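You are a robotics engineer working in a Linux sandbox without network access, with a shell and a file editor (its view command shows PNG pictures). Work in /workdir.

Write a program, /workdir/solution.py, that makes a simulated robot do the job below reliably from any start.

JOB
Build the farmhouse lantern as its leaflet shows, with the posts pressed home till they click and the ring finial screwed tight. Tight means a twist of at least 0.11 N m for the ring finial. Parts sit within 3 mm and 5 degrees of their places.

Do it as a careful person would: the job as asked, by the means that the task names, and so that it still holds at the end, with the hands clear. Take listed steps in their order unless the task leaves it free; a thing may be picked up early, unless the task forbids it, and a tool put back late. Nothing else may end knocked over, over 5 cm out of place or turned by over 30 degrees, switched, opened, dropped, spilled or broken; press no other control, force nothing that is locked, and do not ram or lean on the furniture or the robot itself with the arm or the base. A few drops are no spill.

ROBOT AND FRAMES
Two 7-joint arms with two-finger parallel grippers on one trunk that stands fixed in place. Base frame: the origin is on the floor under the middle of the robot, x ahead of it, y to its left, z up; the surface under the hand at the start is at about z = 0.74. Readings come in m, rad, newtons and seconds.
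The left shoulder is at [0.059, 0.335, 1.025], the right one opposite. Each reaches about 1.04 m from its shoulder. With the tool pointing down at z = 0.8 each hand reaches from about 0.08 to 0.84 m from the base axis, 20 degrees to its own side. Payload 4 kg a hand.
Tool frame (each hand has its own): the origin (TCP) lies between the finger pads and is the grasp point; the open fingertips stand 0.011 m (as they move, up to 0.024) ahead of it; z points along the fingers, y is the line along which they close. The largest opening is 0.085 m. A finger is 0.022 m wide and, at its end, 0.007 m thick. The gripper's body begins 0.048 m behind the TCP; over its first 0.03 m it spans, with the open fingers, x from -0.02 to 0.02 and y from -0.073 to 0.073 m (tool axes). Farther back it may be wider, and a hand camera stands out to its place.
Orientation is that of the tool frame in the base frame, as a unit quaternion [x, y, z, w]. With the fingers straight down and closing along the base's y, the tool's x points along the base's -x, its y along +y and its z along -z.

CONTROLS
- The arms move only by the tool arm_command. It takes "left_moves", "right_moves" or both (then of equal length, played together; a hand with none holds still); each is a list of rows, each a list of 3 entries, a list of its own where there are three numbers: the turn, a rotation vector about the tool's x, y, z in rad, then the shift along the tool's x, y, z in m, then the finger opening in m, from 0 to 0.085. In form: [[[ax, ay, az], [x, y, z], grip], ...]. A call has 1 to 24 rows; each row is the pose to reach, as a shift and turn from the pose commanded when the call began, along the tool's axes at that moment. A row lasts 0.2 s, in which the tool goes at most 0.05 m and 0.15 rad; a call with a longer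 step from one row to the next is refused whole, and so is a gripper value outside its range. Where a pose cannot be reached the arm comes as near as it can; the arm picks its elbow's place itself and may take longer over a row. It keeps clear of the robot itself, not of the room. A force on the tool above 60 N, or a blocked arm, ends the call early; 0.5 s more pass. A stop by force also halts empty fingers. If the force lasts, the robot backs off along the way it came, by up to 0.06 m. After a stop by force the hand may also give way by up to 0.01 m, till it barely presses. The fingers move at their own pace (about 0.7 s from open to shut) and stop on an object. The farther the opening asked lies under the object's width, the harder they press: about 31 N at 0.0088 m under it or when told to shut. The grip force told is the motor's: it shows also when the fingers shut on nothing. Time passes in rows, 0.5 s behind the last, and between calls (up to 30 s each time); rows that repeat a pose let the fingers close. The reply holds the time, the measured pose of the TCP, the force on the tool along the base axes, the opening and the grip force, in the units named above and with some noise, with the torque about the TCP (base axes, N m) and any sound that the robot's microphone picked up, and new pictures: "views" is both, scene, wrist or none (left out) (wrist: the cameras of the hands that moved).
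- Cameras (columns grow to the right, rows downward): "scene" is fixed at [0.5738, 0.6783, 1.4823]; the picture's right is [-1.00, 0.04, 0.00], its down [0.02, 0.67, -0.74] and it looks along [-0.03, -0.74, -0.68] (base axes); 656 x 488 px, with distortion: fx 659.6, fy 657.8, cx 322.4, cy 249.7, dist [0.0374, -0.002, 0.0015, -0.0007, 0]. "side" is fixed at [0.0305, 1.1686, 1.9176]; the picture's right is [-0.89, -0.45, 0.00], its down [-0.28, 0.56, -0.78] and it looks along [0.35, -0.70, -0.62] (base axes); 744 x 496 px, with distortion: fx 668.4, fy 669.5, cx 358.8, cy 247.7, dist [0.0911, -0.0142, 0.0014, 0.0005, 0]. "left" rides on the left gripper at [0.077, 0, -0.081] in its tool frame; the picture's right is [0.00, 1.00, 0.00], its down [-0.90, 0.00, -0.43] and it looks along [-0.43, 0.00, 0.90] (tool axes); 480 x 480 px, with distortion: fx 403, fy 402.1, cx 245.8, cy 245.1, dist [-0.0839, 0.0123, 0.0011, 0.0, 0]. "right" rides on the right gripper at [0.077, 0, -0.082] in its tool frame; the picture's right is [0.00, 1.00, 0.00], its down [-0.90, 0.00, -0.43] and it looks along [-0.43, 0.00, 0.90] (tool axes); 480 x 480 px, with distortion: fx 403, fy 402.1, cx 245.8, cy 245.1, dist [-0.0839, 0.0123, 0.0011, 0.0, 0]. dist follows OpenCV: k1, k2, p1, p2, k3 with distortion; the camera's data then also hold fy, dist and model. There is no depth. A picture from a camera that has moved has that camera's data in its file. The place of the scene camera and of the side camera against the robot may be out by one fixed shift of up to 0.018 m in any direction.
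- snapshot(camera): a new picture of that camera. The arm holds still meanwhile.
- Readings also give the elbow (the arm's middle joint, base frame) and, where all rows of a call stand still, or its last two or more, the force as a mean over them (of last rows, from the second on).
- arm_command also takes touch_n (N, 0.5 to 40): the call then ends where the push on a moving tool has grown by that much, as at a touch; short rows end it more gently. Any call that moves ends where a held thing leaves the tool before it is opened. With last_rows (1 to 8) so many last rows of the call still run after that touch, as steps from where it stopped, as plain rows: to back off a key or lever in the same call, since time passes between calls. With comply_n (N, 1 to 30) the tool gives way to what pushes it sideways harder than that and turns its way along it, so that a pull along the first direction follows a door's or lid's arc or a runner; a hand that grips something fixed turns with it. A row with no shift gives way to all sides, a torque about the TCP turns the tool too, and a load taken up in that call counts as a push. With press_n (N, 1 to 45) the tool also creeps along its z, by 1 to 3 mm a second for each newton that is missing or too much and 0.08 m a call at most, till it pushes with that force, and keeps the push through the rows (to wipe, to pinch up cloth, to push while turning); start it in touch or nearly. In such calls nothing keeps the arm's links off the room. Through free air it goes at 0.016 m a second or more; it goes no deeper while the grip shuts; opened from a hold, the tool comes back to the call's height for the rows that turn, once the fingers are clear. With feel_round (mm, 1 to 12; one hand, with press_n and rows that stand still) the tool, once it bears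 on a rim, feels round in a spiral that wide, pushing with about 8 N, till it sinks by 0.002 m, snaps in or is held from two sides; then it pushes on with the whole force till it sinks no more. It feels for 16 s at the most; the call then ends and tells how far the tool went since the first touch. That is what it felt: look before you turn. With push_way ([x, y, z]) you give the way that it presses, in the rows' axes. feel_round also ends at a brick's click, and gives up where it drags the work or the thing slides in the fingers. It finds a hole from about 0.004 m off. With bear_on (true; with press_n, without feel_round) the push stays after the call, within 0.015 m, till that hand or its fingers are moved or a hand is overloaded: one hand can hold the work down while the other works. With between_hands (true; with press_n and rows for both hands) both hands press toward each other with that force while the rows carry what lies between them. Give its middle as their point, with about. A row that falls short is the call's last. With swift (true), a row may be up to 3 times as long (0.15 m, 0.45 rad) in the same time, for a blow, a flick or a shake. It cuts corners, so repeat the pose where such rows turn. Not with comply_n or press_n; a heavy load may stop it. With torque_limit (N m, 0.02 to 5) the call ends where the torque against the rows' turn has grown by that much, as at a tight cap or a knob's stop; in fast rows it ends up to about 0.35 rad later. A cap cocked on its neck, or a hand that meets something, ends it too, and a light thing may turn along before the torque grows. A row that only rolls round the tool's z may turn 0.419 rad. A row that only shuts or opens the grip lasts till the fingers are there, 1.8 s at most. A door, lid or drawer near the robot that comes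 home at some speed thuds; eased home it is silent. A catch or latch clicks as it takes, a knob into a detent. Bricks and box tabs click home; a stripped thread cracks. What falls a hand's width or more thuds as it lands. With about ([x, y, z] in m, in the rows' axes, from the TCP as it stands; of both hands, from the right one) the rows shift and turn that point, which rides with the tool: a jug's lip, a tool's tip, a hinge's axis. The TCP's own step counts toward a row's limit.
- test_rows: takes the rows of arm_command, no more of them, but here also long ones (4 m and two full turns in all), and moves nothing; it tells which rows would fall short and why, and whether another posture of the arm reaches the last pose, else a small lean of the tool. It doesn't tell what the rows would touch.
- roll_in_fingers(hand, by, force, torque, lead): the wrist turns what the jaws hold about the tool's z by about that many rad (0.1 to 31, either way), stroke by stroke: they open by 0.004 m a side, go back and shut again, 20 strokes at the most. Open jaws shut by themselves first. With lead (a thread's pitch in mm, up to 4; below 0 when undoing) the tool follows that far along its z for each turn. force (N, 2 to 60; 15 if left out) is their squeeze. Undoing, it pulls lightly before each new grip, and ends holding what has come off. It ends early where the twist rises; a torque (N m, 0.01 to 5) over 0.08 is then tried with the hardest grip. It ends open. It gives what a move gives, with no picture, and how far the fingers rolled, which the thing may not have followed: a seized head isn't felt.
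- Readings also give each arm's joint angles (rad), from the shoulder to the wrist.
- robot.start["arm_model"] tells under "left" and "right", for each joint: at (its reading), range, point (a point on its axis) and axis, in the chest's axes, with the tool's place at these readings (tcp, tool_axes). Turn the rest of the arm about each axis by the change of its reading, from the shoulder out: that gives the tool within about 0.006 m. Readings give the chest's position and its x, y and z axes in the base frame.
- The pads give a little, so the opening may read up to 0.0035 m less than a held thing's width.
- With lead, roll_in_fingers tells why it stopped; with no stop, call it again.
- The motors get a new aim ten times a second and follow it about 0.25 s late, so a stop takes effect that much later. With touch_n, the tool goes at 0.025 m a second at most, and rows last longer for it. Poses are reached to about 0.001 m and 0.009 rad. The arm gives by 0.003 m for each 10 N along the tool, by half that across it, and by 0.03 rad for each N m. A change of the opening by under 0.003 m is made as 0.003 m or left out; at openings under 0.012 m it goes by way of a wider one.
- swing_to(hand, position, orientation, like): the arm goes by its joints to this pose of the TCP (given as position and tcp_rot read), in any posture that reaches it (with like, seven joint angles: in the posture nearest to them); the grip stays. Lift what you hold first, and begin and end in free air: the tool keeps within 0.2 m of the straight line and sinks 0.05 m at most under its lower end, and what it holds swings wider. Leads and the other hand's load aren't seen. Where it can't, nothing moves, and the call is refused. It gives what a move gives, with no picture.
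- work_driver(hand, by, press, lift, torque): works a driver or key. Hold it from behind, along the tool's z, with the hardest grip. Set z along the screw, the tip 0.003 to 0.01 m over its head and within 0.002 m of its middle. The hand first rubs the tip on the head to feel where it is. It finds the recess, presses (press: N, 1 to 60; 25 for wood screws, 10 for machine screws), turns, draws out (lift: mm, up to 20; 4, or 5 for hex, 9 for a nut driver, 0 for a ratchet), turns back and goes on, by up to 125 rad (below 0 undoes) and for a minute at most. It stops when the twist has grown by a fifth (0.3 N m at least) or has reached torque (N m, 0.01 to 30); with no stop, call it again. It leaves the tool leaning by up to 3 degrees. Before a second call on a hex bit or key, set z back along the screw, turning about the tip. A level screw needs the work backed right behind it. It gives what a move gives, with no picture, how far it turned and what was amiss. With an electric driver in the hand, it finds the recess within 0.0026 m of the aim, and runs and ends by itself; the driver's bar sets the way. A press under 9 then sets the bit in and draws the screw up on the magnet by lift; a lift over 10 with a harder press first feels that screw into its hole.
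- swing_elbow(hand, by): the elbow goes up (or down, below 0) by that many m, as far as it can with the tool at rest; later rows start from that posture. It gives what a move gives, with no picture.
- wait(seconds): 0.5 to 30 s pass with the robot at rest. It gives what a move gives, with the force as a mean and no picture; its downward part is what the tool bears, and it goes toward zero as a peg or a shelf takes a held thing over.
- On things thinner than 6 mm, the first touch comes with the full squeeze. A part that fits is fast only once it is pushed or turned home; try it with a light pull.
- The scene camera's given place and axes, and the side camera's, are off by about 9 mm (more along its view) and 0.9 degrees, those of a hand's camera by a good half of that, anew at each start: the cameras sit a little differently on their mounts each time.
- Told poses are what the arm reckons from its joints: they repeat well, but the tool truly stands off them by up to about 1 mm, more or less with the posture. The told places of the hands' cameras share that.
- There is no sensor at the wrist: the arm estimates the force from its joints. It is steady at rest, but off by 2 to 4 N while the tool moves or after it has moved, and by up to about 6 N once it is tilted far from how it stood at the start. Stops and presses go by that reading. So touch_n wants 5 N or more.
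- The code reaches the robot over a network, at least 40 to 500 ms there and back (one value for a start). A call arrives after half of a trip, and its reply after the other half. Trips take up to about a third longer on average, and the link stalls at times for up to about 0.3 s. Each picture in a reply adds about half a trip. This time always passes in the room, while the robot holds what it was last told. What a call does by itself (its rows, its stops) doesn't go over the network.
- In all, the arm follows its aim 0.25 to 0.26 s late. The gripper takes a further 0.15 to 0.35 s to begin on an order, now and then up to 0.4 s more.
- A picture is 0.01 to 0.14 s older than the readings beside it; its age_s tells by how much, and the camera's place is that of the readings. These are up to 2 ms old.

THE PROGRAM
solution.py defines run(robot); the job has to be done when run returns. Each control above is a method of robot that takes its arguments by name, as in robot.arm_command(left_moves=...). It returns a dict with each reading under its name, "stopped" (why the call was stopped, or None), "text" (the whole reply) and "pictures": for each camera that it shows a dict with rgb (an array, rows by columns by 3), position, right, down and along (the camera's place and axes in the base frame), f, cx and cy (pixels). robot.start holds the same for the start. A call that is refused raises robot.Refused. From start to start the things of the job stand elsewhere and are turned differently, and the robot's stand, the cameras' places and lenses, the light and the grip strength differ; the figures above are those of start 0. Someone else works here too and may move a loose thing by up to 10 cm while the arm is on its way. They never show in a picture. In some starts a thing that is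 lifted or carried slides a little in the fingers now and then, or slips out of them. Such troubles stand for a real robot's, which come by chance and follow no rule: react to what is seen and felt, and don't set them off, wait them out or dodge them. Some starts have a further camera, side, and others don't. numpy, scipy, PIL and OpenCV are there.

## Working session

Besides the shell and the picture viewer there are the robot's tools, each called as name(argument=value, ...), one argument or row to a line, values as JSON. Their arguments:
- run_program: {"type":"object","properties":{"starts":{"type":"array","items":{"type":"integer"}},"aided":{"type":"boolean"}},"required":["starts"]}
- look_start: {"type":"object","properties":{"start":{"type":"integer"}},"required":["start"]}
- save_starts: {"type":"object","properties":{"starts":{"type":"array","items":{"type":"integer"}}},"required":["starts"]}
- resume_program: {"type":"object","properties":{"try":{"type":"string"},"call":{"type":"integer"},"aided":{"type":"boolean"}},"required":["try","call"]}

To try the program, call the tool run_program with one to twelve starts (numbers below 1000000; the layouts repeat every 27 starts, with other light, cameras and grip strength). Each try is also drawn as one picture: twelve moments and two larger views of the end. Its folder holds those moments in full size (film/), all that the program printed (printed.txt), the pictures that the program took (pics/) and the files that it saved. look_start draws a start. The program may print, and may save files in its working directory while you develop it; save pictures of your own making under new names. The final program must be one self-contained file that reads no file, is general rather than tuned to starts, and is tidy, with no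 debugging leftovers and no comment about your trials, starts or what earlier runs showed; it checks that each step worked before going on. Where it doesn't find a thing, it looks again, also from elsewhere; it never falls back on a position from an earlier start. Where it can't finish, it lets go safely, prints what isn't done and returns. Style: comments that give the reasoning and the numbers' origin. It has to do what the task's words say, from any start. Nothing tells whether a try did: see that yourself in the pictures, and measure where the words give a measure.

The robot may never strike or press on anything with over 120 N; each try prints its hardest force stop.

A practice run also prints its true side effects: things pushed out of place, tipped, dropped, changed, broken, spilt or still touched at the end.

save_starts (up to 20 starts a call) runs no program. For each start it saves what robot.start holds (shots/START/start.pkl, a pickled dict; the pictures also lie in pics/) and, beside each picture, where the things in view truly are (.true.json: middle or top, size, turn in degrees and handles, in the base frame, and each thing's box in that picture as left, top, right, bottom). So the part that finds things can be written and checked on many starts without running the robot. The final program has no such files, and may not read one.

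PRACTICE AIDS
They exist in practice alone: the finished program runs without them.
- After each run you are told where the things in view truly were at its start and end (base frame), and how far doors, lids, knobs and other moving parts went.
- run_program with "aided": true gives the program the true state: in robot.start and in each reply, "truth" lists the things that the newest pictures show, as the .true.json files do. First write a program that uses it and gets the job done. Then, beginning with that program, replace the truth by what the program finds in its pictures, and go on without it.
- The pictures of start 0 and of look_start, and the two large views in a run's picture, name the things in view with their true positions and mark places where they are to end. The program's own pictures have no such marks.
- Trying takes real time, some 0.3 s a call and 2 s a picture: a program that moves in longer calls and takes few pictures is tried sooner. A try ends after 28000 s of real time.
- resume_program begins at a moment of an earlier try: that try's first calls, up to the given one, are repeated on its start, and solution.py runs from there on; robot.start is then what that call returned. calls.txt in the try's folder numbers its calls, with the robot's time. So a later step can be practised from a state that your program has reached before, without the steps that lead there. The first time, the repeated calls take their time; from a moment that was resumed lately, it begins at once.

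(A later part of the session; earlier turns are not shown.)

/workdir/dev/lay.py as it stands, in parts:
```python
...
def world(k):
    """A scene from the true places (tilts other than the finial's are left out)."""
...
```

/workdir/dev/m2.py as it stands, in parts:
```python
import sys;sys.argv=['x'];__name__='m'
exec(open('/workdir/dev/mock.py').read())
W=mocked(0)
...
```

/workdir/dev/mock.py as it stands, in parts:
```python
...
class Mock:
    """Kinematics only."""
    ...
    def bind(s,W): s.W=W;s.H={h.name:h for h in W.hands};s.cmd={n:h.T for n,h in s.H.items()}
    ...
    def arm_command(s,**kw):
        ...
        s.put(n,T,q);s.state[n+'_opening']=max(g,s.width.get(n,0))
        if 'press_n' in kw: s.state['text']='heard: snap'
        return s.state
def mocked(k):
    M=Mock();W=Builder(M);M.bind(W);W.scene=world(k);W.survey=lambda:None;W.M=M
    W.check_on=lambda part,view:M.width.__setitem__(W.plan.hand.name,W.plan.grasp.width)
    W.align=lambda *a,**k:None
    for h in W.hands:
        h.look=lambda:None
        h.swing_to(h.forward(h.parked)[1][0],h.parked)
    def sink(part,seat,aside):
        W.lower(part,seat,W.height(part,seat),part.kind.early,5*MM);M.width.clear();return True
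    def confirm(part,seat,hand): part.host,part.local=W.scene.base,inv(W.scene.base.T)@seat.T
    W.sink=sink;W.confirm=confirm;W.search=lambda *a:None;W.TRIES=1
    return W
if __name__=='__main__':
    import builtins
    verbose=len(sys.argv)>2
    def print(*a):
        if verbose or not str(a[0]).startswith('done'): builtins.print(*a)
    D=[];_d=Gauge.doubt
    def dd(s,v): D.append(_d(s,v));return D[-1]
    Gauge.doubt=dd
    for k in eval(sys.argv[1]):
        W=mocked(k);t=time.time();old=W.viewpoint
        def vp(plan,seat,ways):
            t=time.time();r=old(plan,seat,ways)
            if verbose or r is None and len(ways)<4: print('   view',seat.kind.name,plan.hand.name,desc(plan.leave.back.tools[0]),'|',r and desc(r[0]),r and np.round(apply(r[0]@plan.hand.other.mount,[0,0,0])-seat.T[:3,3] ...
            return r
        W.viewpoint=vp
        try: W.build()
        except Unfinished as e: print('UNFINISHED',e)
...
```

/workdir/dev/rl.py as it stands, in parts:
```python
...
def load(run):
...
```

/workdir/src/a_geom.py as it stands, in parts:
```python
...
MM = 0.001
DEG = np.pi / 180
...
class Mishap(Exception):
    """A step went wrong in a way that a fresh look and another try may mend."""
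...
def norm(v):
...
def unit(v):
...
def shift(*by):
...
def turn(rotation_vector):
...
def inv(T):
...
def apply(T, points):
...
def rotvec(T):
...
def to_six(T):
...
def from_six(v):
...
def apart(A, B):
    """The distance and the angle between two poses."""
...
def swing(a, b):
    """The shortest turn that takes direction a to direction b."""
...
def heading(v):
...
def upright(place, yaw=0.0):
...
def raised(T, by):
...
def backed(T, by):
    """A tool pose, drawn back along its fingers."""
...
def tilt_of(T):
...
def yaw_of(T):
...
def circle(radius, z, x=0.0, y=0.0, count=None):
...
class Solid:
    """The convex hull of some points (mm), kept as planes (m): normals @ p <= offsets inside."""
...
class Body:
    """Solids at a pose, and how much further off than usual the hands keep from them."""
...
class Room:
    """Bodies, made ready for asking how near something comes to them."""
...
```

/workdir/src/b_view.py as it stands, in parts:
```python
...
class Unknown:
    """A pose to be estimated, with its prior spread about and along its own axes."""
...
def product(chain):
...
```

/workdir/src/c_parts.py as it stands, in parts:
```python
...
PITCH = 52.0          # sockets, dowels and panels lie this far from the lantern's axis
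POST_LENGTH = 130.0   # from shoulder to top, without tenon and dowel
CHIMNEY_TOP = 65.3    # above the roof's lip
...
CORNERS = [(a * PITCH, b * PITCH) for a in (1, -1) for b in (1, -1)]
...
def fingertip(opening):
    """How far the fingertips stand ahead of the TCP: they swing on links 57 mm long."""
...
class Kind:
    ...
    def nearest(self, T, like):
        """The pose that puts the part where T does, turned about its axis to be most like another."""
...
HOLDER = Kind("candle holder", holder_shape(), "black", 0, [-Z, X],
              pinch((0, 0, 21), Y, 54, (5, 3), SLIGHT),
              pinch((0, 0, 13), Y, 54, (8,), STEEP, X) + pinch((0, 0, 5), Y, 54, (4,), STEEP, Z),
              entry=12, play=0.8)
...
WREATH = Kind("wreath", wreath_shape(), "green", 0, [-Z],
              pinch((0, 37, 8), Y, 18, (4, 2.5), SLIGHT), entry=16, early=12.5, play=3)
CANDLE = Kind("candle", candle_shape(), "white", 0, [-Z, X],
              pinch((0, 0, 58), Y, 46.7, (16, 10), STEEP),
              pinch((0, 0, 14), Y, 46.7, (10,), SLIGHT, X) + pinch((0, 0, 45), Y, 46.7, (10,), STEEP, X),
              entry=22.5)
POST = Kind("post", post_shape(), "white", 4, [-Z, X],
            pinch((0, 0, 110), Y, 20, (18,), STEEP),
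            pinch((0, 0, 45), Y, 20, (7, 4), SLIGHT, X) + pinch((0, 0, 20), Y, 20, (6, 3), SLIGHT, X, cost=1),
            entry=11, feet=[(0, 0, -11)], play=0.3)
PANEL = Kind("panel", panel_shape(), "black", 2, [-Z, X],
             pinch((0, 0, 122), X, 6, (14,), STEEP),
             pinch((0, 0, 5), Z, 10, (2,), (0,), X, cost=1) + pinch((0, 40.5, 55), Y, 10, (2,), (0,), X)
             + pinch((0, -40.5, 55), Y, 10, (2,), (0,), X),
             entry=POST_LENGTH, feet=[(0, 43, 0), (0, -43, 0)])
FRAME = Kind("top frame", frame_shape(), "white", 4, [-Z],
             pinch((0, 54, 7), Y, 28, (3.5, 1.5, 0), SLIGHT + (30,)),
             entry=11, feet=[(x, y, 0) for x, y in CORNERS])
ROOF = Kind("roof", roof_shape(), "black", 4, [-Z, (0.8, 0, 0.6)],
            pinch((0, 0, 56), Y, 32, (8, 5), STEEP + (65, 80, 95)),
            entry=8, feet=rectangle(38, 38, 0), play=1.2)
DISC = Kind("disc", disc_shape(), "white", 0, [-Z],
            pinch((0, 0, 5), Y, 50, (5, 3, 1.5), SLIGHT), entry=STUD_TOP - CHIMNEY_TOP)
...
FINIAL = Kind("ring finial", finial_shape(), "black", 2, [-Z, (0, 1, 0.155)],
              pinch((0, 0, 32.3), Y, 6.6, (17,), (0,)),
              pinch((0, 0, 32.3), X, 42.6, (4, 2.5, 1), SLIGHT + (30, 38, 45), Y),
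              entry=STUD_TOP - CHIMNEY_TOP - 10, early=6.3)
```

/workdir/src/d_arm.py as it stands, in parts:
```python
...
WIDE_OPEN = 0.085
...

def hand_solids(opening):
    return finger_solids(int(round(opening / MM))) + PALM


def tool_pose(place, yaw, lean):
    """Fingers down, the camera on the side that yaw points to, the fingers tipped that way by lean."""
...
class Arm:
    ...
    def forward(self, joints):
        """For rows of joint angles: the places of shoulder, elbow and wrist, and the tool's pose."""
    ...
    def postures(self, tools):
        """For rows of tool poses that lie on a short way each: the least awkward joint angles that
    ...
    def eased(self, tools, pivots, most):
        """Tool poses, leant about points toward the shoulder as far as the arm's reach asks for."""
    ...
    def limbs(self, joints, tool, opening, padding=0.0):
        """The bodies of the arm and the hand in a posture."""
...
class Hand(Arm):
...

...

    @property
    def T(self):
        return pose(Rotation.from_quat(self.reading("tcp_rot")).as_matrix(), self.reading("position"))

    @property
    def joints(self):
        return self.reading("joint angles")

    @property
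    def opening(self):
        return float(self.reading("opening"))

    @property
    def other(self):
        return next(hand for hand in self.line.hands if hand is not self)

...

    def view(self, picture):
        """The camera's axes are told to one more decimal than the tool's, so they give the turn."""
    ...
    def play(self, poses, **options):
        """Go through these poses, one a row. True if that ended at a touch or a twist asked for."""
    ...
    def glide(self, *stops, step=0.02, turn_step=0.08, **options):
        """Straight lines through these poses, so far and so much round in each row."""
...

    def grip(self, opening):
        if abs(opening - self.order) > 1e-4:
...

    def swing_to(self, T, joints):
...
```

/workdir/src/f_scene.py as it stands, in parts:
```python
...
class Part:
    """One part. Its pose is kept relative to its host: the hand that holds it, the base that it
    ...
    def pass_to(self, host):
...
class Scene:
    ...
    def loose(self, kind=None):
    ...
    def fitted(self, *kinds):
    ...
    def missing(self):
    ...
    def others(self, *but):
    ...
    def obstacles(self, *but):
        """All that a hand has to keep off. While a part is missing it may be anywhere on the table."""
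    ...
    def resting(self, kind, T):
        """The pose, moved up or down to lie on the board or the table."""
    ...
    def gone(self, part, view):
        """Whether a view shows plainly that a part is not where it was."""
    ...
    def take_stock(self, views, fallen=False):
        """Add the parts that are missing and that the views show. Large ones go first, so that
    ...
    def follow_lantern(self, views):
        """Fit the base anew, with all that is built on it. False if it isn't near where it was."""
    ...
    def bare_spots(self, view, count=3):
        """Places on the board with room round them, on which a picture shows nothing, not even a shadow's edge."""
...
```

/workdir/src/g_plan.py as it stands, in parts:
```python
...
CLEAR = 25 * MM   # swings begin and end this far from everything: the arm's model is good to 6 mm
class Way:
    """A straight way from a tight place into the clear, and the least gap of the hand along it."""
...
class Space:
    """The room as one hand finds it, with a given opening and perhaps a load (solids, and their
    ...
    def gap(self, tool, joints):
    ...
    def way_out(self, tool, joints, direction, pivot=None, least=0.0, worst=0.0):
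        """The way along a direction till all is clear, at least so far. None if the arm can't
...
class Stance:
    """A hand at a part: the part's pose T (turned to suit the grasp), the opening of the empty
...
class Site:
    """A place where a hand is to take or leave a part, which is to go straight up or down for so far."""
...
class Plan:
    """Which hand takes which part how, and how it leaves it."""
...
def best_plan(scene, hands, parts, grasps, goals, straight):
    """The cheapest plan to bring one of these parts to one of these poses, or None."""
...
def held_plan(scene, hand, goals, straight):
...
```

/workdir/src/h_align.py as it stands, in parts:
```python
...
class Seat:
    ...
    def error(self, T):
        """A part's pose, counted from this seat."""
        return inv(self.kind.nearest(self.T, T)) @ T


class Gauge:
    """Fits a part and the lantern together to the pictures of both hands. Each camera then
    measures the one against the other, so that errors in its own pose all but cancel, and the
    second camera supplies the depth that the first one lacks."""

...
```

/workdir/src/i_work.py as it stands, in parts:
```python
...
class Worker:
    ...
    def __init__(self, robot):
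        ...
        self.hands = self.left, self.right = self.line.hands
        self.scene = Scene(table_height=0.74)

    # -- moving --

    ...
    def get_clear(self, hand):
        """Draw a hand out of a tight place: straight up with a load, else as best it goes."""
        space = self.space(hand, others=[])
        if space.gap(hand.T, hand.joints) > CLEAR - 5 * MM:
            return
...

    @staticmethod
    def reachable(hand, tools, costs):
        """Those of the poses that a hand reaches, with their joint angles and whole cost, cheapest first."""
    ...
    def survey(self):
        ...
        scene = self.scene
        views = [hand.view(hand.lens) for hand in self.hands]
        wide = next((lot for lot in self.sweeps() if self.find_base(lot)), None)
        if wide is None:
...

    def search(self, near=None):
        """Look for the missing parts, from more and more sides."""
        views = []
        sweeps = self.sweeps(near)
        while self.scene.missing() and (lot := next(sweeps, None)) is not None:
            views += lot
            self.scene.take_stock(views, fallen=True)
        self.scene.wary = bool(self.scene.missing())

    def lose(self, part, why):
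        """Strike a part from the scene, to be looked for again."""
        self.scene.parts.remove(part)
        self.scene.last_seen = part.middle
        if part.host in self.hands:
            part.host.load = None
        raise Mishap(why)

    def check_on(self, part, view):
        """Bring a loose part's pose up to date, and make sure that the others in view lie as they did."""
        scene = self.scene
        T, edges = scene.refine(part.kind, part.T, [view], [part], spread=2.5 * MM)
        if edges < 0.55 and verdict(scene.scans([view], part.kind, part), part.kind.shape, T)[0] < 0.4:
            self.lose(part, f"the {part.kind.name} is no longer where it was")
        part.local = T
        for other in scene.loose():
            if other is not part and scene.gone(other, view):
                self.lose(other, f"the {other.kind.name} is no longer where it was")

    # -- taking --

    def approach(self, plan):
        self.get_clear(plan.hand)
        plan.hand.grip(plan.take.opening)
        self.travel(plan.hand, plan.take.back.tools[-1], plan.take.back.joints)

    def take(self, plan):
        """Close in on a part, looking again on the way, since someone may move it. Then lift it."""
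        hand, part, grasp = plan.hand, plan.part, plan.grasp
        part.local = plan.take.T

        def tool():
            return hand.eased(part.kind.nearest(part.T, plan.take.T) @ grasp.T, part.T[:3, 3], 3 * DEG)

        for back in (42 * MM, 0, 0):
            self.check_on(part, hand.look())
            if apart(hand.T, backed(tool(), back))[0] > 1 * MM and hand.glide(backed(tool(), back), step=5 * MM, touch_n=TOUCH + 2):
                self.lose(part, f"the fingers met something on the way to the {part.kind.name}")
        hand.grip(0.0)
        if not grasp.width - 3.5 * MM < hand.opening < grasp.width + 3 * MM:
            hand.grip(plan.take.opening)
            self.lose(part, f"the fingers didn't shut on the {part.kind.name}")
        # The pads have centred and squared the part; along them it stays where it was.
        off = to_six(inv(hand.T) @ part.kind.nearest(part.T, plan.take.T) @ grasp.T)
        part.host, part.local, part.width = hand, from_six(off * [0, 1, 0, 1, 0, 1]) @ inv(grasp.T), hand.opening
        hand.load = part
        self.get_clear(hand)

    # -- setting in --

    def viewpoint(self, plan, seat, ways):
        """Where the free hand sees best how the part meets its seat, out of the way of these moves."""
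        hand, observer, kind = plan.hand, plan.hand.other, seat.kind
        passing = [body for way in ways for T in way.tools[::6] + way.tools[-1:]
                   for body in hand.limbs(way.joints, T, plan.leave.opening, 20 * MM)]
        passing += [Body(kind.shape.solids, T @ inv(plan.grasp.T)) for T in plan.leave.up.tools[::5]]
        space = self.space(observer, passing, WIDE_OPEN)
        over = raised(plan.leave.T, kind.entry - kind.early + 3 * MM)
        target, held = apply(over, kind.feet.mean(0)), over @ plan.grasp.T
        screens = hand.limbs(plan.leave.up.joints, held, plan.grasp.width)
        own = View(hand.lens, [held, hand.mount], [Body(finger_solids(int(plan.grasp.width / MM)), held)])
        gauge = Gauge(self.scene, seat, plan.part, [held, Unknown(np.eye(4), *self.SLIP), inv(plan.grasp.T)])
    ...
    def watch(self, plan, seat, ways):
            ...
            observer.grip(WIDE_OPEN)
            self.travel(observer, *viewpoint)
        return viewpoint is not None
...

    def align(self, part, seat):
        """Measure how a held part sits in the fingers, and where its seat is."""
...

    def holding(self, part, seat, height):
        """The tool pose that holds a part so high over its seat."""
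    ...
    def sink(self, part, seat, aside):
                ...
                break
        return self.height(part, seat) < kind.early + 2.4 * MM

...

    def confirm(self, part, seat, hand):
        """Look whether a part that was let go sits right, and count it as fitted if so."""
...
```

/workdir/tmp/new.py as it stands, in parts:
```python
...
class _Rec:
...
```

```bash
cd /workdir; cat >> src/g_plan.py <<'E'


def meetings(hands, grips, middle):
    """Poses of a part at which both hands, in these grips, reach it at ease from their own sides,
    with the joint angles of both. Low ones come first, since a fall from there does less harm."""
    left, right = grips if hands[0].side > 0 else grips[::-1]
    facing = swing(left[:3, 2] - right[:3, 2], -Y) @ shift(-middle)
    places = [(x, y, z) for x in (0.42, 0.52) for y in (-0.2, 0, 0.2) for z in (0.92, 1.02, 1.12)]
    poses = np.array([shift(place) @ turn(Y * roll * DEG) @ facing for place in places for roll in range(0, 360, 30)])
    (one, strain), (two, other_strain) = (hand.postures((poses @ grip)[:, None]) for hand, grip in zip(hands, grips))
    costs = strain + other_strain + 8 * poses[:, 2, 3]
    return [(poses[k], one[k, 0], two[k, 0]) for k in np.argsort(costs)[:40] if np.isfinite(costs[k])]


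def handover_plans(scene, hands, part, goal, straight):
    """Two plans, in which one hand lifts a fallen part and the other takes it over; or None."""
    kind, bodies, pairs = part.kind, scene.obstacles(part), []

    def stances(hand, grasps, T, height):
        site = Site(hand, kind, grasps, T, height, bodies)
        found = [(grasp, site.best(g)) for g, grasp in enumerate(grasps) if grasp.cost < 4.1]
        return sorted(((grasp.cost + stance.cost, grasp, stance) for grasp, stance in found if stance), key=lambda f: f[0])

    for both in (hands, hands[::-1]):
        firsts = stances(both[0], kind.lifts, part.T, 20 * MM)[:12]
        seconds = stances(both[1], kind.grasps, goal, straight)[:8] if firsts else []
        pairs += [(a[0] + b[0], both, a, b, spin) for a in firsts for b in seconds for spin in kind.spins[::1 if kind.turns else 3]]
    for _, (giver, taker), (_, first, take), (_, second, leave), spin in sorted(pairs, key=lambda pair: pair[0]):
        grips = first.T, spin @ second.T
        shut = first.width, second.width
        open_ = [min(width + 14 * MM, WIDE_OPEN) for width in shut]
        if any(Room([Body(hand_solids(a), grips[0])]).gap(hand_solids(b), grips[1], CLEAR) < 4 * MM
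               for a, b in (shut, (shut[0], open_[1]), (open_[0], shut[1]))):
            continue
        for T, *joints in meetings((giver, taker), grips, kind.shape.middle):
            tools, held = [T @ grip for grip in grips], Body(kind.shape.solids, T)
            if Space(giver, Room(bodies), shut[0], Body(held.solids, inv(grips[0]))).gap(tools[0], joints[0]) < CLEAR:
                continue

            def way(k, hand, other, padding, worst):
                room = Room(bodies + [held] + other.limbs(joints[1 - k], tools[1 - k], shut[1 - k], padding))
                return Space(hand, room, open_[k]).way_out(tools[k], joints[k], -tools[k][:3, 2], least=70 * MM, worst=worst)

            back = way(0, giver, taker, 0.0, 2 * MM) and way(1, taker, giver, 0.0, 2 * MM) and way(1, taker, giver, 20 * MM, -np.inf)
            if back:
                return (Plan(giver, part, first, take, Stance(T, open_[0], None, Way(tools[:1], joints[0], CLEAR), 0.0)),
                        Plan(taker, part, second, Stance(T @ spin, open_[1], back, None, 0.0), leave))
    return None
E
python3 - <<'E'
def sub(p,a,b,n=1):
    s=open(p).read();assert s.count(a)>=1,(p,a);open(p,'w').write(s.replace(a,b) if n==0 else s.replace(a,b,n))
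p='src/d_arm.py'
sub(p,'''    def grip(self, opening):''','''    @property
    def rolled(self):
        """How far the wrist stands from its middle, turning about the fingers."""
        return self.joints[6] * self.signs[6]

    def roll(self, angle, step, **options):
        count = int(np.ceil(abs(angle) / step - 1e-6))
        return self.play([self.aim @ turn(Z * angle * (k + 1) / count) for k in range(count)], **options)

    def press(self, force, rows=6):
        """Push straight down. The push stays until the hand is moved."""
        self.play([self.aim] * rows, press_n=force, push_way=(-self.T[2, :3]).tolist())

    def grip(self, opening):''')
p='src/h_align.py'
sub(p,'''        return inv(self.kind.nearest(self.T, T)) @ T
''','''        return inv(self.kind.nearest(self.T, T)) @ T

    def holds(self, T):
        """Whether a part at this pose sits right: within the job's 3 mm and 5 degrees, less what a fit may err."""
        error = self.error(T)
        return norm(error[:2, 3]) < max(2.5 * MM, self.kind.play + 1.5 * MM) and abs(error[2, 3]) < 2.8 * MM and norm(rotvec(error)) < 4.5 * DEG
''')
s=open('src/i_work.py').read()
def isub(a,b):
    global s
    assert s.count(a)==1,a
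    s=s.replace(a,b)
isub('''        self.scene = Scene(table_height=0.74)
''','''        self.scene = Scene(table_height=0.74)
        self.first_views = [hand.view(hand.lens) for hand in self.hands]
''')
isub('''        space = self.space(hand, others=[])
        if space.gap(hand.T''','''        space = self.space(hand, hand.other.bodies())
        if space.gap(hand.T''')
isub('''    @staticmethod
    def reachable''','''    def reach_in(self, tools, costs, opening, favourite):
        """Lower the empty fingers of the hand that can do it best to one of these poses. Returns that hand."""
        choices = [(cost + (hand is not favourite), tool, joints, hand) for hand in self.hands
                   for cost, tool, joints in self.reachable(hand, tools, costs)]
        for _, tool, joints, hand in sorted(choices, key=lambda choice: choice[0]):
            way = self.space(hand, [], opening).way_out(tool, joints, Z, worst=0.5 * MM)
            if way:
                self.get_clear(hand)
                hand.grip(opening)
                if self.space(hand, opening=opening).way_out(tool, joints, Z, worst=way.gap - 0.1 * MM) is None:
                    self.park(hand.other)
                self.travel(hand, way.tools[-1], way.joints)
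                if hand.glide(tool, step=4 * MM, touch_n=TOUCH):
                    raise Mishap("the fingers met something on their way down")
                return hand
        raise Mishap("no hand reaches there")

    @staticmethod
    def reachable''')
isub('''        views = [hand.view(hand.lens) for hand in self.hands]
''','''        views = list(self.first_views)
''')
a=s.index('    def search(self');b=s.index('    def check_on')
s=s[:a]+'''    def search(self, near=None):
        """Look for the missing parts, from more and more sides. Meanwhile the hands keep high."""
        scene, views, sweeps = self.scene, [], self.sweeps(near)
        while scene.missing() and (lot := next(sweeps, None)) is not None:
            views += lot
            for part in scene.loose():
                if any(scene.gone(part, view) for view in lot):
                    scene.parts.remove(part)
            scene.take_stock(views, fallen=True)
        scene.wary = False

    def find_lantern(self):
        """Look at the lantern from two sides and follow it, if it has been moved. Returns the views."""
        scene = self.scene
        target = scene.base.T[:3, 3] + 0.05 * Z
        views = self.see(target, 0.4, -50, 50) + self.see(target, 0.4, 50, 50)
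        if not (scene.follow_lantern(views) or self.find_base(views) and scene.follow_lantern(views)):
            raise Mishap("the lantern is not to be seen")
        return views

    def strike(self, part):
        """Strike a part from the scene, to be looked for again."""
        self.scene.last_seen = part.middle
        self.scene.parts.remove(part)
        if part.host in self.hands:
            part.host.load = None

    def lose(self, part, why):
        """Give up a try at a part. Unless it is held, where it lies is now in doubt."""
        if part.host not in self.hands:
            self.strike(part)
        raise Mishap(why)

'''+s[b:]
a=s.index('    def approach(self');b=s.index('    # -- setting in --')
s=s[:a]+'''    def approach(self, plan):
        self.get_clear(plan.hand)
        plan.hand.grip(plan.take.opening)
        self.travel(plan.hand, plan.take.back.tools[-1], plan.take.back.joints, make_room=plan.part.host is None)

    def close_on(self, plan, look):
        """Close in on a part and shut the fingers, looking again on the way, since someone may move it."""
        hand, part, grasp = plan.hand, plan.part, plan.grasp

        def square():
            return part.kind.nearest(part.T, plan.take.T) @ grasp.T

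        for back in (42 * MM, 0, 0):
            look()
            tool = hand.eased(backed(square(), back), part.T[:3, 3], 3 * DEG)
            if apart(hand.T, tool)[0] > 1 * MM and hand.glide(tool, step=5 * MM, touch_n=TOUCH + 2):
                # Round a flat part the fingertips come within 1 mm of the board, and may touch it.
                if apart(hand.T, square())[0] < 2.5 * MM:
                    break
                self.lose(part, f"the fingers met something on the way to the {part.kind.name}")
        hand.grip(0.0)
        if not grasp.width - 3.5 * MM < hand.opening < grasp.width + 3 * MM:
            hand.grip(plan.take.opening)
            self.lose(part, f"the fingers didn't shut on the {part.kind.name}")
        # The pads have centred and squared the part; along them it stays where it was.
        off = to_six(inv(hand.T) @ square())
        part.host, part.local, part.width = hand, from_six(off * [0, 1, 0, 1, 0, 1]) @ inv(grasp.T), hand.opening
        hand.load = part

    def take(self, plan):
        self.close_on(plan, lambda: self.check_on(plan.part, plan.hand.look()))
        self.get_clear(plan.hand)

    def hand_over(self, first, second, seat):
        """Lift a part with one hand and pass it to the other."""
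        giver, part = first.hand, first.part

        def look():
            part.local = product(self.gauge_held(part, seat).chains[part][1:])

        self.approach(first)
        self.take(first)
        self.park(second.hand)
        self.travel(giver, first.leave.up.tools[-1], first.leave.up.joints)
        self.approach(second)
        self.close_on(second, look)
        giver.load = None
        giver.grip(first.leave.opening)
        giver.glide(backed(giver.T, 70 * MM), step=8 * MM)
        self.park(giver)

    def move_aside(self, part, rests):
        """Put a part, held or not, on a bare spot of the board, in one of these ways of resting."""
        scene, kind = self.scene, part.kind
        side = np.clip(part.T[1, 3] - scene.board[1, 3], -0.22, 0.22)
        spots = [spot for view in self.see(apply(scene.board, (-0.03, side, 0))) for spot in scene.bare_spots(view)]
        goals = [scene.resting(kind, upright(spot, yaw * DEG) @ rest @ shift(-kind.shape.middle)) for spot in spots for rest in rests
                 for yaw in range(0, 360 if tilt_of(rest) > 0.3 else 360 // kind.turns if kind.turns else 1, 30)]
        plan = held_plan(scene, part.host, goals, 10 * MM) if part.host else best_plan(scene, self.hands, [part], kind.lifts, goals, 10 * MM)
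        if not plan:
            raise Mishap(f"the {kind.name} can't be put on a bare spot")
        hand = plan.hand
        if not part.host:
            self.approach(plan)
            self.take(plan)
        self.travel(hand, plan.leave.up.tools[-1], plan.leave.up.joints)
        down = plan.leave.T @ inv(part.local)
        if not hand.glide(raised(down, 4 * MM), step=2.5 * MM, touch_n=TOUCH):
            hand.glide(raised(down, -2 * MM), step=1 * MM, touch_n=TOUCH)
        self.let_go(hand, plan.leave.opening)
        part.local = plan.leave.T
        self.check_on(part, hand.look())

'''+s[b:]
isub('''        passing += [Body(kind.shape.solids, T @ inv(plan.grasp.T)) for T in plan.leave.up.tools[::5]]
''','''        passing += [Body(kind.shape.solids, T @ inv(plan.grasp.T)) for T in plan.leave.up.tools[::5]]
        passing += [Body(ROLLING_HAND, plan.leave.up.tools[0], 20 * MM)] * (kind is FINIAL)
''')
isub("self.travel(observer, *viewpoint)","self.travel(observer, *viewpoint, make_room=False)")
a=s.index('    def align(self');b=s.index('    def holding(')
s=s[:a]+'''    def gauge_held(self, part, seat):
        """Measure how a held part sits in the fingers."""
        hand = part.host
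        views = [hand.look(), hand.other.look()]

        def gauge(local, reach):
            chain = [views[0].chain[0], Unknown(np.eye(4), *self.SLIP), local]
            return Gauge(self.scene, seat, part, chain).measure(views, np.geomspace(reach, 1.5, 7))

        best = gauge(part.local, 7)
        # Long edges look the same after a slide along them, so try the slides one by one.
        for local in best.slides(views):
            best = max(best, gauge(local, 5), key=lambda gauge: gauge.agreement)
        if best.agreement < 0.3:
            raise Mishap(f"the {part.kind.name} isn't in the fingers as it was")
        return best

    def align(self, part, seat):
        """Measure a held part against its seat."""
        gauge = self.gauge_held(part, seat)
        if gauge.lantern < 0.45:
            raise Mishap("the lantern is no longer where it was")
        gauge.adopt()

'''+s[b:]
isub("        return self.height(part, seat) < kind.early + 2.4 * MM","        # After a touch the hand gives way by up to 2 mm; the nearest rim is 8 mm above a seat.\n        return self.height(part, seat) < kind.early + (2.4 if kind.early else 4.2) * MM")
a=s.index('    def confirm(')
s=s[:a]+'''    def gauge_free(self, part, seat, views):
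        """Measure a part that stands at or near its seat. False if it isn't there."""
        at = Seat(seat.kind, seat.anchor, inv(seat.anchor.T) @ part.kind.nearest(seat.T, part.T))
        gauge = Gauge(self.scene, at, part, None).measure(views, np.geomspace(6, 1.5, 7))
        if gauge.agreement > 0.4:
            gauge.adopt()
        return gauge.agreement > 0.4

    def count_in(self, part, seat):
        """From now on a part that sits right goes with the base."""
        home = part.kind.nearest(seat.T, part.T)
        error = inv(home) @ part.T
        offset = np.clip(error[:3, 3], -part.kind.play, part.kind.play) * [1, 1, 0]
        part.host, part.local = self.scene.base, inv(self.scene.base.T) @ home @ upright(offset, yaw_of(error))
'''
open('src/i_work.py','w').write(s)
sub('src/d_arm.py','''def hand_solids(opening):''','''ROLLING_HAND = [Solid(circle(108, -170, count=16), circle(108, -75, count=16), circle(50, 25, count=16))]


def hand_solids(opening):''')
E
cat > src/j_job.py <<'E'


# ------------------------------------------------------------------------------------------
# The leaflet's steps
# ------------------------------------------------------------------------------------------

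class Unfinished(Exception):
    """A step has failed too often."""


class Builder(Worker):
    TRIES = 8

    def __init__(self, robot):
        super().__init__(robot)
        self.seat = None          # the seat that is being filled
        self.hand = self.right    # the hand that set the last part in

    # -- trying again --

    def persist(self, what, step, *arguments, tries=TRIES):
        """Do a step; after a mishap put things in order and try again."""
        for attempt in range(tries):
            try:
                if attempt:
                    self.recover(attempt)
                result = step(*arguments)
                print(f"done: {what}")
                return result
            except Mishap as mishap:
                print(f"{what}: {mishap}")
        raise Unfinished(what)

    def recover(self, attempt):
        """Find out how things stand now."""
        scene = self.scene
        for hand in self.hands:
            if hand.load and hand.opening < hand.load.width - 4.5 * MM:
                self.strike(hand.load)
        scene.wary = scene.base is None or bool(scene.missing())
        for hand in self.hands:
            self.get_clear(hand)
        if self.seat is None:
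            return
        views = self.find_lantern()
        if self.seat.kind in scene.missing():
            part = Part(self.seat.kind, self.seat.T)
            scene.parts.append(part)
            if not self.gauge_free(part, self.seat, views):
                scene.parts.remove(part)
        self.search(scene.last_seen)
        for hand in self.hands:
            if hand.load and attempt % 3 == 0:
                self.move_aside(hand.load, self.rests_on_board(hand.load.kind))

    @staticmethod
    def rests_on_board(kind):
        """Posts and panels stand only in their racks."""
        return kind.rests[1:] if kind in (POST, PANEL) else kind.rests

    def leave_off(self):
        """Put down what is held, and take both hands out of the way."""
        for hand in self.hands:
            try:
                if hand.load:
                    self.move_aside(hand.load, self.rests_on_board(hand.load.kind))
            except Mishap as mishap:
                print(f"putting down: {mishap}")
        for hand in self.hands:
            try:
                if hand.load:
                    hand.glide(raised(hand.T, -0.3), step=4 * MM, touch_n=TOUCH)
                    self.let_go(hand, hand.opening + 12 * MM)
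                self.park(hand)
            except Mishap as mishap:
                print(f"parking: {mishap}")

    # -- parts that are set in --

    def candidates(self, seat):
        """The loose parts for a seat. One that lies on the base is in the way of the others."""
        parts = self.scene.loose(seat.kind)
        if not parts:
            raise Mishap(f"no {seat.kind.name} is to be seen")
        return [p for p in parts if np.abs(apply(inv(self.scene.base.T), p.middle)[:2]).max() < 68 * MM] or parts

    def fetch(self, seat):
        """Get a part into a hand, in a grip in which it can be set in."""
        scene, kind = self.scene, seat.kind
        goal, straight = raised(seat.T, kind.early), kind.entry - kind.early + 3 * MM
        for _ in range(3):
            for hand in self.hands:
                plan = hand.load and held_plan(scene, hand, [goal], straight)
                if plan:
                    return plan
                if hand.load:
                    self.move_aside(hand.load, self.rests_on_board(hand.load.kind))
            parts = self.candidates(seat)
            plan = best_plan(scene, self.hands, parts, kind.grasps, [goal], straight)
            if plan:
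                self.approach(plan)
                self.watch(plan, seat, [plan.take.back, plan.take.up, plan.leave.up, plan.leave.back])
                self.take(plan)
                return plan
            plans = handover_plans(scene, self.hands, parts[0], goal, straight)
            if plans:
                self.hand_over(*plans, seat)
            else:
                self.move_aside(parts[0], self.rests_on_board(kind))
        raise Mishap(f"no hand can set the {kind.name} in")

    def bring(self, seat):
        """Fetch a part and set it into its seat, with the other hand looking on."""
        plan = self.fetch(seat)
        self.hand = plan.hand
        self.travel(plan.hand, plan.leave.up.tools[-1], plan.leave.up.joints)
        if plan.take is None or np.abs(plan.hand.other.joints - plan.hand.other.parked).max() < 0.1:
            self.watch(plan, seat, [plan.leave.up, plan.leave.back])
        self.insert(plan.part, seat)
        return plan

    def install(self, seat):
        part = next((p for p in self.scene.loose(seat.kind) if seat.holds(p.T)), None)
        if part is None:
            plan = self.bring(seat)
            part = plan.part
            self.let_go(plan.hand, plan.leave.opening)
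            if not self.gauge_free(part, seat, [plan.hand.look(), plan.hand.other.look()]):
                self.lose(part, f"the {part.kind.name} isn't at its seat")
            if not seat.holds(part.T):
                raise Mishap(f"the {part.kind.name} doesn't sit right")
        self.count_in(part, seat)
        return part

    def fit_part(self, what, kind, anchor, offset):
        self.seat = Seat(kind, anchor, offset)
        return self.persist(what, self.install, self.seat)

    def centre_wreath(self, wreath):
        """The wreath lands anywhere in its play, which is as wide as the job allows. If it lies
        far to one side, push it in with the side of the shut fingers."""
        base = self.scene.base
        seat = Seat(WREATH, base, np.eye(4))
        for _ in range(3):
            off = (wreath.T - base.T)[:3, 3] * [1, 1, 0]
            if norm(off) < 1.6 * MM:
                return
            # The wreath's radius and half a finger's width, with the fingertips 3 mm over the base.
            there = base.T[:3, 3] + unit(off) * (45 + 11) * MM + (3 * MM + fingertip(0)) * Z
            away = unit(off) * (norm(off) + 4 * MM)
            turns = np.array([(side, skew) for side in (0, 180) for skew in (0, 10, -10)])
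            tools = [tool_pose(there + away, heading(off) + (side + skew) * DEG, 0.0) for side, skew in turns]
            hand = self.reach_in(tools, np.abs(turns[:, 1]) / 10, 0.0, self.hand)
            start = hand.aim
            hand.glide(shift(-away) @ start, step=1 * MM, touch_n=TOUCH)
            hand.glide(start, step=4 * MM)
            self.get_clear(hand)
            hand.grip(WIDE_OPEN)
            self.gauge_free(wreath, seat, [hand.look(), hand.other.look()])
            self.count_in(wreath, seat)

    def press_home(self, post, clicks):
        """A post slides in the fingers before its catch takes, so push on its top with the
        fingertips, astride the dowel. The hand leans a little, so that a known edge of the
        tips bears, and that edge goes over the post's axis; more lean makes the wrist give."""
        if self.line.clicks > clicks:
            return
        top, opening = apply(post.T, (POST_LENGTH + 4) * MM * Z), 12 * MM
        turns = np.array([(yaw, lean) for yaw in range(-90, 91, 15) for lean in (3, 6, 9, 12, 16)])
        tools = [tool_pose(top, yaw * DEG, lean * DEG) @ shift(9.5 * MM, 0, -fingertip(opening)) for yaw, lean in turns]
        hand = self.reach_in(tools, (turns[:, 1] / 6) ** 2, opening, self.hand)
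        above = hand.aim
        touched = hand.glide(raised(above, -8 * MM), step=1 * MM, touch_n=TOUCH)
        for force in (26, 38):
            # The catch takes at about 16 N. The post has 2 mm to go; a hand that went further has slid off.
            if touched and self.line.clicks == clicks and hand.T[2, 3] > above[2, 3] - 9 * MM:
                hand.press(force, rows=8)
        hand.glide(raised(hand.T, 45 * MM), step=10 * MM)
        if self.line.clicks == clicks:
            raise Mishap("the post doesn't click")

    # -- the finial --

    def stand_finial_up(self):
        """It may lie so near the base that no hand could get at it once the sides are up."""
        for finial in [p for p in self.scene.parts if p.kind is FINIAL]:
            if finial.host or tilt_of(finial.T) > 10 * DEG:
                self.move_aside(finial, FINIAL.rests[:1])

    ROLL = 140 * DEG   # how far the wrist is rolled either way; its ends are at 175 degrees

    def start_thread(self, seat):
        """Set the finial on the stud and give it three quarters of a turn before letting go."""
        plan = self.bring(seat)
        hand, finial = plan.hand, plan.part
        hand.roll(-self.ROLL - hand.rolled, 12 * DEG)
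        hand.press(6)
        hand.roll(2 * self.ROLL, 12 * DEG, press_n=6, torque_limit=0.35)
        self.align(finial, seat)
        if norm(seat.error(finial.T)[:2, 3]) > 1.5 * MM or self.height(finial, seat) > FINIAL.entry:
            raise Mishap("the finial has missed the stud")
        finial.pass_to(self.scene.base)
        hand.load = None
        return finial

    def regrip(self, finial, seat):
        """Let go of the ring, roll the wrist back, look where the ring stands, and take it again."""
        hand, grasp = self.hand, FINIAL.grasps[0]
        before = self.scene.base.T
        if apart(hand.T, finial.T @ grasp.T)[0] < 10 * MM:
            hand.grip(60 * MM)   # the ring is 43 mm across
            hand.roll(self.ROLL - np.pi - hand.rolled, 18 * DEG)
        else:
            tools = [finial.T @ spin @ grasp.T for spin in FINIAL.spins]
            tools = [hand.eased(tool, tool[:3, 3], 4 * DEG) for tool in tools for hand in self.hands]
            hand = self.hand = self.reach_in(tools, np.zeros(len(tools)), 60 * MM, hand)
            self.park(hand.other)
        expected = Seat(FINIAL, seat.anchor, seat.offset @ upright(self.height(finial, seat) * Z, yaw_of(inv(seat.T) @ finial.T)))
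        if not self.gauge_free(finial, expected, [hand.look(), hand.other.look()]) or tilt_of(finial.T) > 8 * DEG:
            self.lose(finial, "the finial has come off the stud")
        tool = upright(finial.T[:3, 3], yaw_of(finial.T)) @ grasp.T
        tool = min((tool, tool @ turn(Z * np.pi)), key=lambda T: apart(T, hand.T)[1])
        hand.glide(hand.eased(tool, tool[:3, 3], 4 * DEG), step=4 * MM, turn_step=0.14)
        hand.grip(0.0)
        if not 4 * MM < hand.opening < 10 * MM:
            raise Mishap("the fingers didn't shut on the ring")
        return abs(yaw_of(inv(before) @ self.scene.base.T))

    def screw_on(self, seat):
        """Half a turn at a time. The lantern stands loose and would turn along at 0.2 N m, so the
        hand bears down with 25 N, which holds it to about 0.7 N m. The torque reading wanders by
        0.1 N m either way, so a stop at 0.35 N m means well over the 0.11 N m asked for; the
        thread bears 0.8 N m and more. Tight is a second such stop, with the foot on the disc."""
        finial = (self.scene.fitted(FINIAL) or [self.start_thread(seat)])[0]
        stops = 0
        for _ in range(20):
            self.regrip(finial, seat)
            hand = self.hand
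            hand.press(25)
            start = hand.rolled
            angle, step = (24 * DEG, 2 * DEG) if stops else (min(np.pi, self.ROLL + 15 * DEG - start), 7.5 * DEG)
            stopped = hand.roll(angle, step, press_n=25, torque_limit=0.35)
            if not stopped:
                hand.press(4)
            turned = hand.rolled - start
            finial.local = finial.local @ upright(-turned / (2 * np.pi) * MM * Z, -turned)
            stops = stops + 1 if stopped else 0
            if stops == 2:
                break
        hand.grip(30 * MM)
        self.get_clear(hand)
        if stops < 2 or not self.gauge_free(finial, seat, [hand.look(), hand.other.look()]) or self.height(finial, seat) > 1.5 * MM:
            raise Mishap("the finial isn't tight")

    def build(self):
        self.persist("finding the parts", self.survey)
        base = self.scene.base
        holder = self.fit_part("candle holder", HOLDER, base, shift(-12 * MM * Z))
        wreath = self.fit_part("wreath", WREATH, holder, shift(12 * MM * Z))
        self.persist("centring the wreath", self.centre_wreath, wreath)
        self.fit_part("candle", CANDLE, holder, shift(4 * MM * Z))
        try:
            self.persist("standing the finial up", self.stand_finial_up, tries=3)
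        except Unfinished:
            print("The finial stays where it is for now.")
        # Far ones first, so that no hand has to reach over what stands already.
        for number, (x, y) in enumerate(CORNERS, 1):
            clicks = self.line.clicks
            post = self.fit_part(f"post {number}", POST, base, shift(x * MM, y * MM, 0))
            self.persist(f"pressing post {number} home", self.press_home, post, clicks)
        for number, side in enumerate((0, -90, 90, 180), 1):
            self.fit_part(f"panel {number}", PANEL, base, turn(side * DEG * Z) @ shift(PITCH * MM * X))
        frame = self.fit_part("top frame", FRAME, base, shift(POST_LENGTH * MM * Z))
        roof = self.fit_part("roof", ROOF, frame, shift(4 * MM * Z))
        self.fit_part("disc", DISC, roof, shift(CHIMNEY_TOP * MM * Z))
        self.seat = Seat(FINIAL, roof, shift((CHIMNEY_TOP + 10) * MM * Z))
        self.persist("ring finial", self.screw_on, self.seat)


def run(robot):
    builder = Builder(robot)
    try:
        builder.build()
        print("The lantern is built.")
    except Unfinished as step:
        print(f"Not done: {step}, and the steps after it.")
    builder.leave_off()
E
python3 - <<'E'
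s=open('/workdir/dev/mock.py').read()
a=s.index('def mocked');b=s.index("if __name__")
s=s[:a]+'''def mocked(k):
    M=Mock();W=Builder(M);M.bind(W);W.scene=world(k);W.survey=lambda:None;W.M=M
    W.check_on=lambda part,view:None
    old_close=W.close_on
    def close_on(plan,look):
        M.width[plan.hand.name]=plan.grasp.width;old_close(plan,lambda:None)
    W.close_on=close_on
    W.align=lambda *a,**k:None
    for h in W.hands:
        h.look=lambda:None
        h.swing_to(h.forward(h.parked)[1][0],h.parked)
    def sink(part,seat,aside):
        W.lower(part,seat,W.height(part,seat),part.kind.early,5*MM);return True
    old_let=W.let_go
    def let_go(hand,o): M.width.pop(hand.name,0);old_let(hand,o)
    def gauge_free(part,seat,views):
        T=part.kind.nearest(seat.T,part.T);part.local=inv(part.host.T)@T if part.host else T;return True
    def bare(view,count=3):
        class V:
            image=np.ones((480,480,3),np.float32)
            project=staticmethod(lambda p:np.full(p.shape[:-1]+(2,),100.)+500*(p[...,1:2]>W.scene.board[1,3]+0.03))
            inside=staticmethod(lambda p:(p<480).all(-1))
        return Scene.bare_spots(W.scene,V)
    W.scene.bare_spots=bare
    W.sink=sink;W.gauge_free=gauge_free;W.let_go=let_go;W.search=lambda *a:None
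    W.persist=lambda what,step,*a,tries=1:Builder.persist(W,what,step,*a,tries=1)
    return W
'''+s[b:]
s=s.replace("        if 'press_n' in kw: s.state['text']='heard: snap'\n","""        if 'press_n' in kw: s.state['text']='heard: snap'
        if 'touch_n' in kw and any(f.name=='press_home' for f in traceback.extract_stack()[-4:-2]): s.state['stopped']='asked'
        if 'torque_limit' in kw:
            s.strokes=getattr(s,'strokes',0)+1
            if s.strokes>12: s.state['stopped']='asked'
""")
open('/workdir/dev/mock.py','w').write(s)
E
OMP_NUM_THREADS=1 timeout 550 python3 dev/mock.py "[0]" v 2>&1 | grep -v "view\|done" | tail -20
```

```text
pressing post 1 home: the post doesn't click
UNFINISHED pressing post 1 home
layout 0 t 171 swings 20 short rows 4 ['press_home', 'glide', 'play', 'call'] cpu 6
```

```bash
cd /workdir; ls; wc -l src/*.py dev/*.py; cat build.sh
```

```text
build.sh
dev
old
pics
runs
shots
solution.py
src
start0
tmp
   286 src/a_geom.py
   243 src/b_view.py
   202 src/c_parts.py
   293 src/d_arm.py
   112 src/e_find.py
   243 src/f_scene.py
   255 src/g_plan.py
    86 src/h_align.py
   382 src/i_work.py
   287 src/j_job.py
    20 dev/c1.py
    22 dev/d1.py
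    94 dev/explib.py
    40 dev/h.py
    23 dev/lay.py
    15 dev/m2.py
    73 dev/mock.py
    15 dev/mont.py
    13 dev/p1.py
    27 dev/replay.py
    18 dev/rl.py
     8 dev/show.py
    12 dev/show1.py
    24 dev/t1.py
    16 dev/t2.py
    33 dev/t3.py
    39 dev/t4.py
    28 dev/t5.py
    32 dev/t6.py
    51 dev/t7.py
    26 dev/t8.py
    15 dev/t9.py
    72 dev/wrap.py
    33 dev/x1.py
  3138 total
#!/bin/bash
# build.sh [dev [extra files]]: joins the modules into solution.py
cd /workdir
cat src/[a-z]_*.py > tmp/new.py
if [ "$1" = dev ]; then shift; cat dev/wrap.py "$@" >> tmp/new.py; fi
python3 -m py_compile tmp/new.py && cp tmp/new.py solution.py && wc -l solution.py
```

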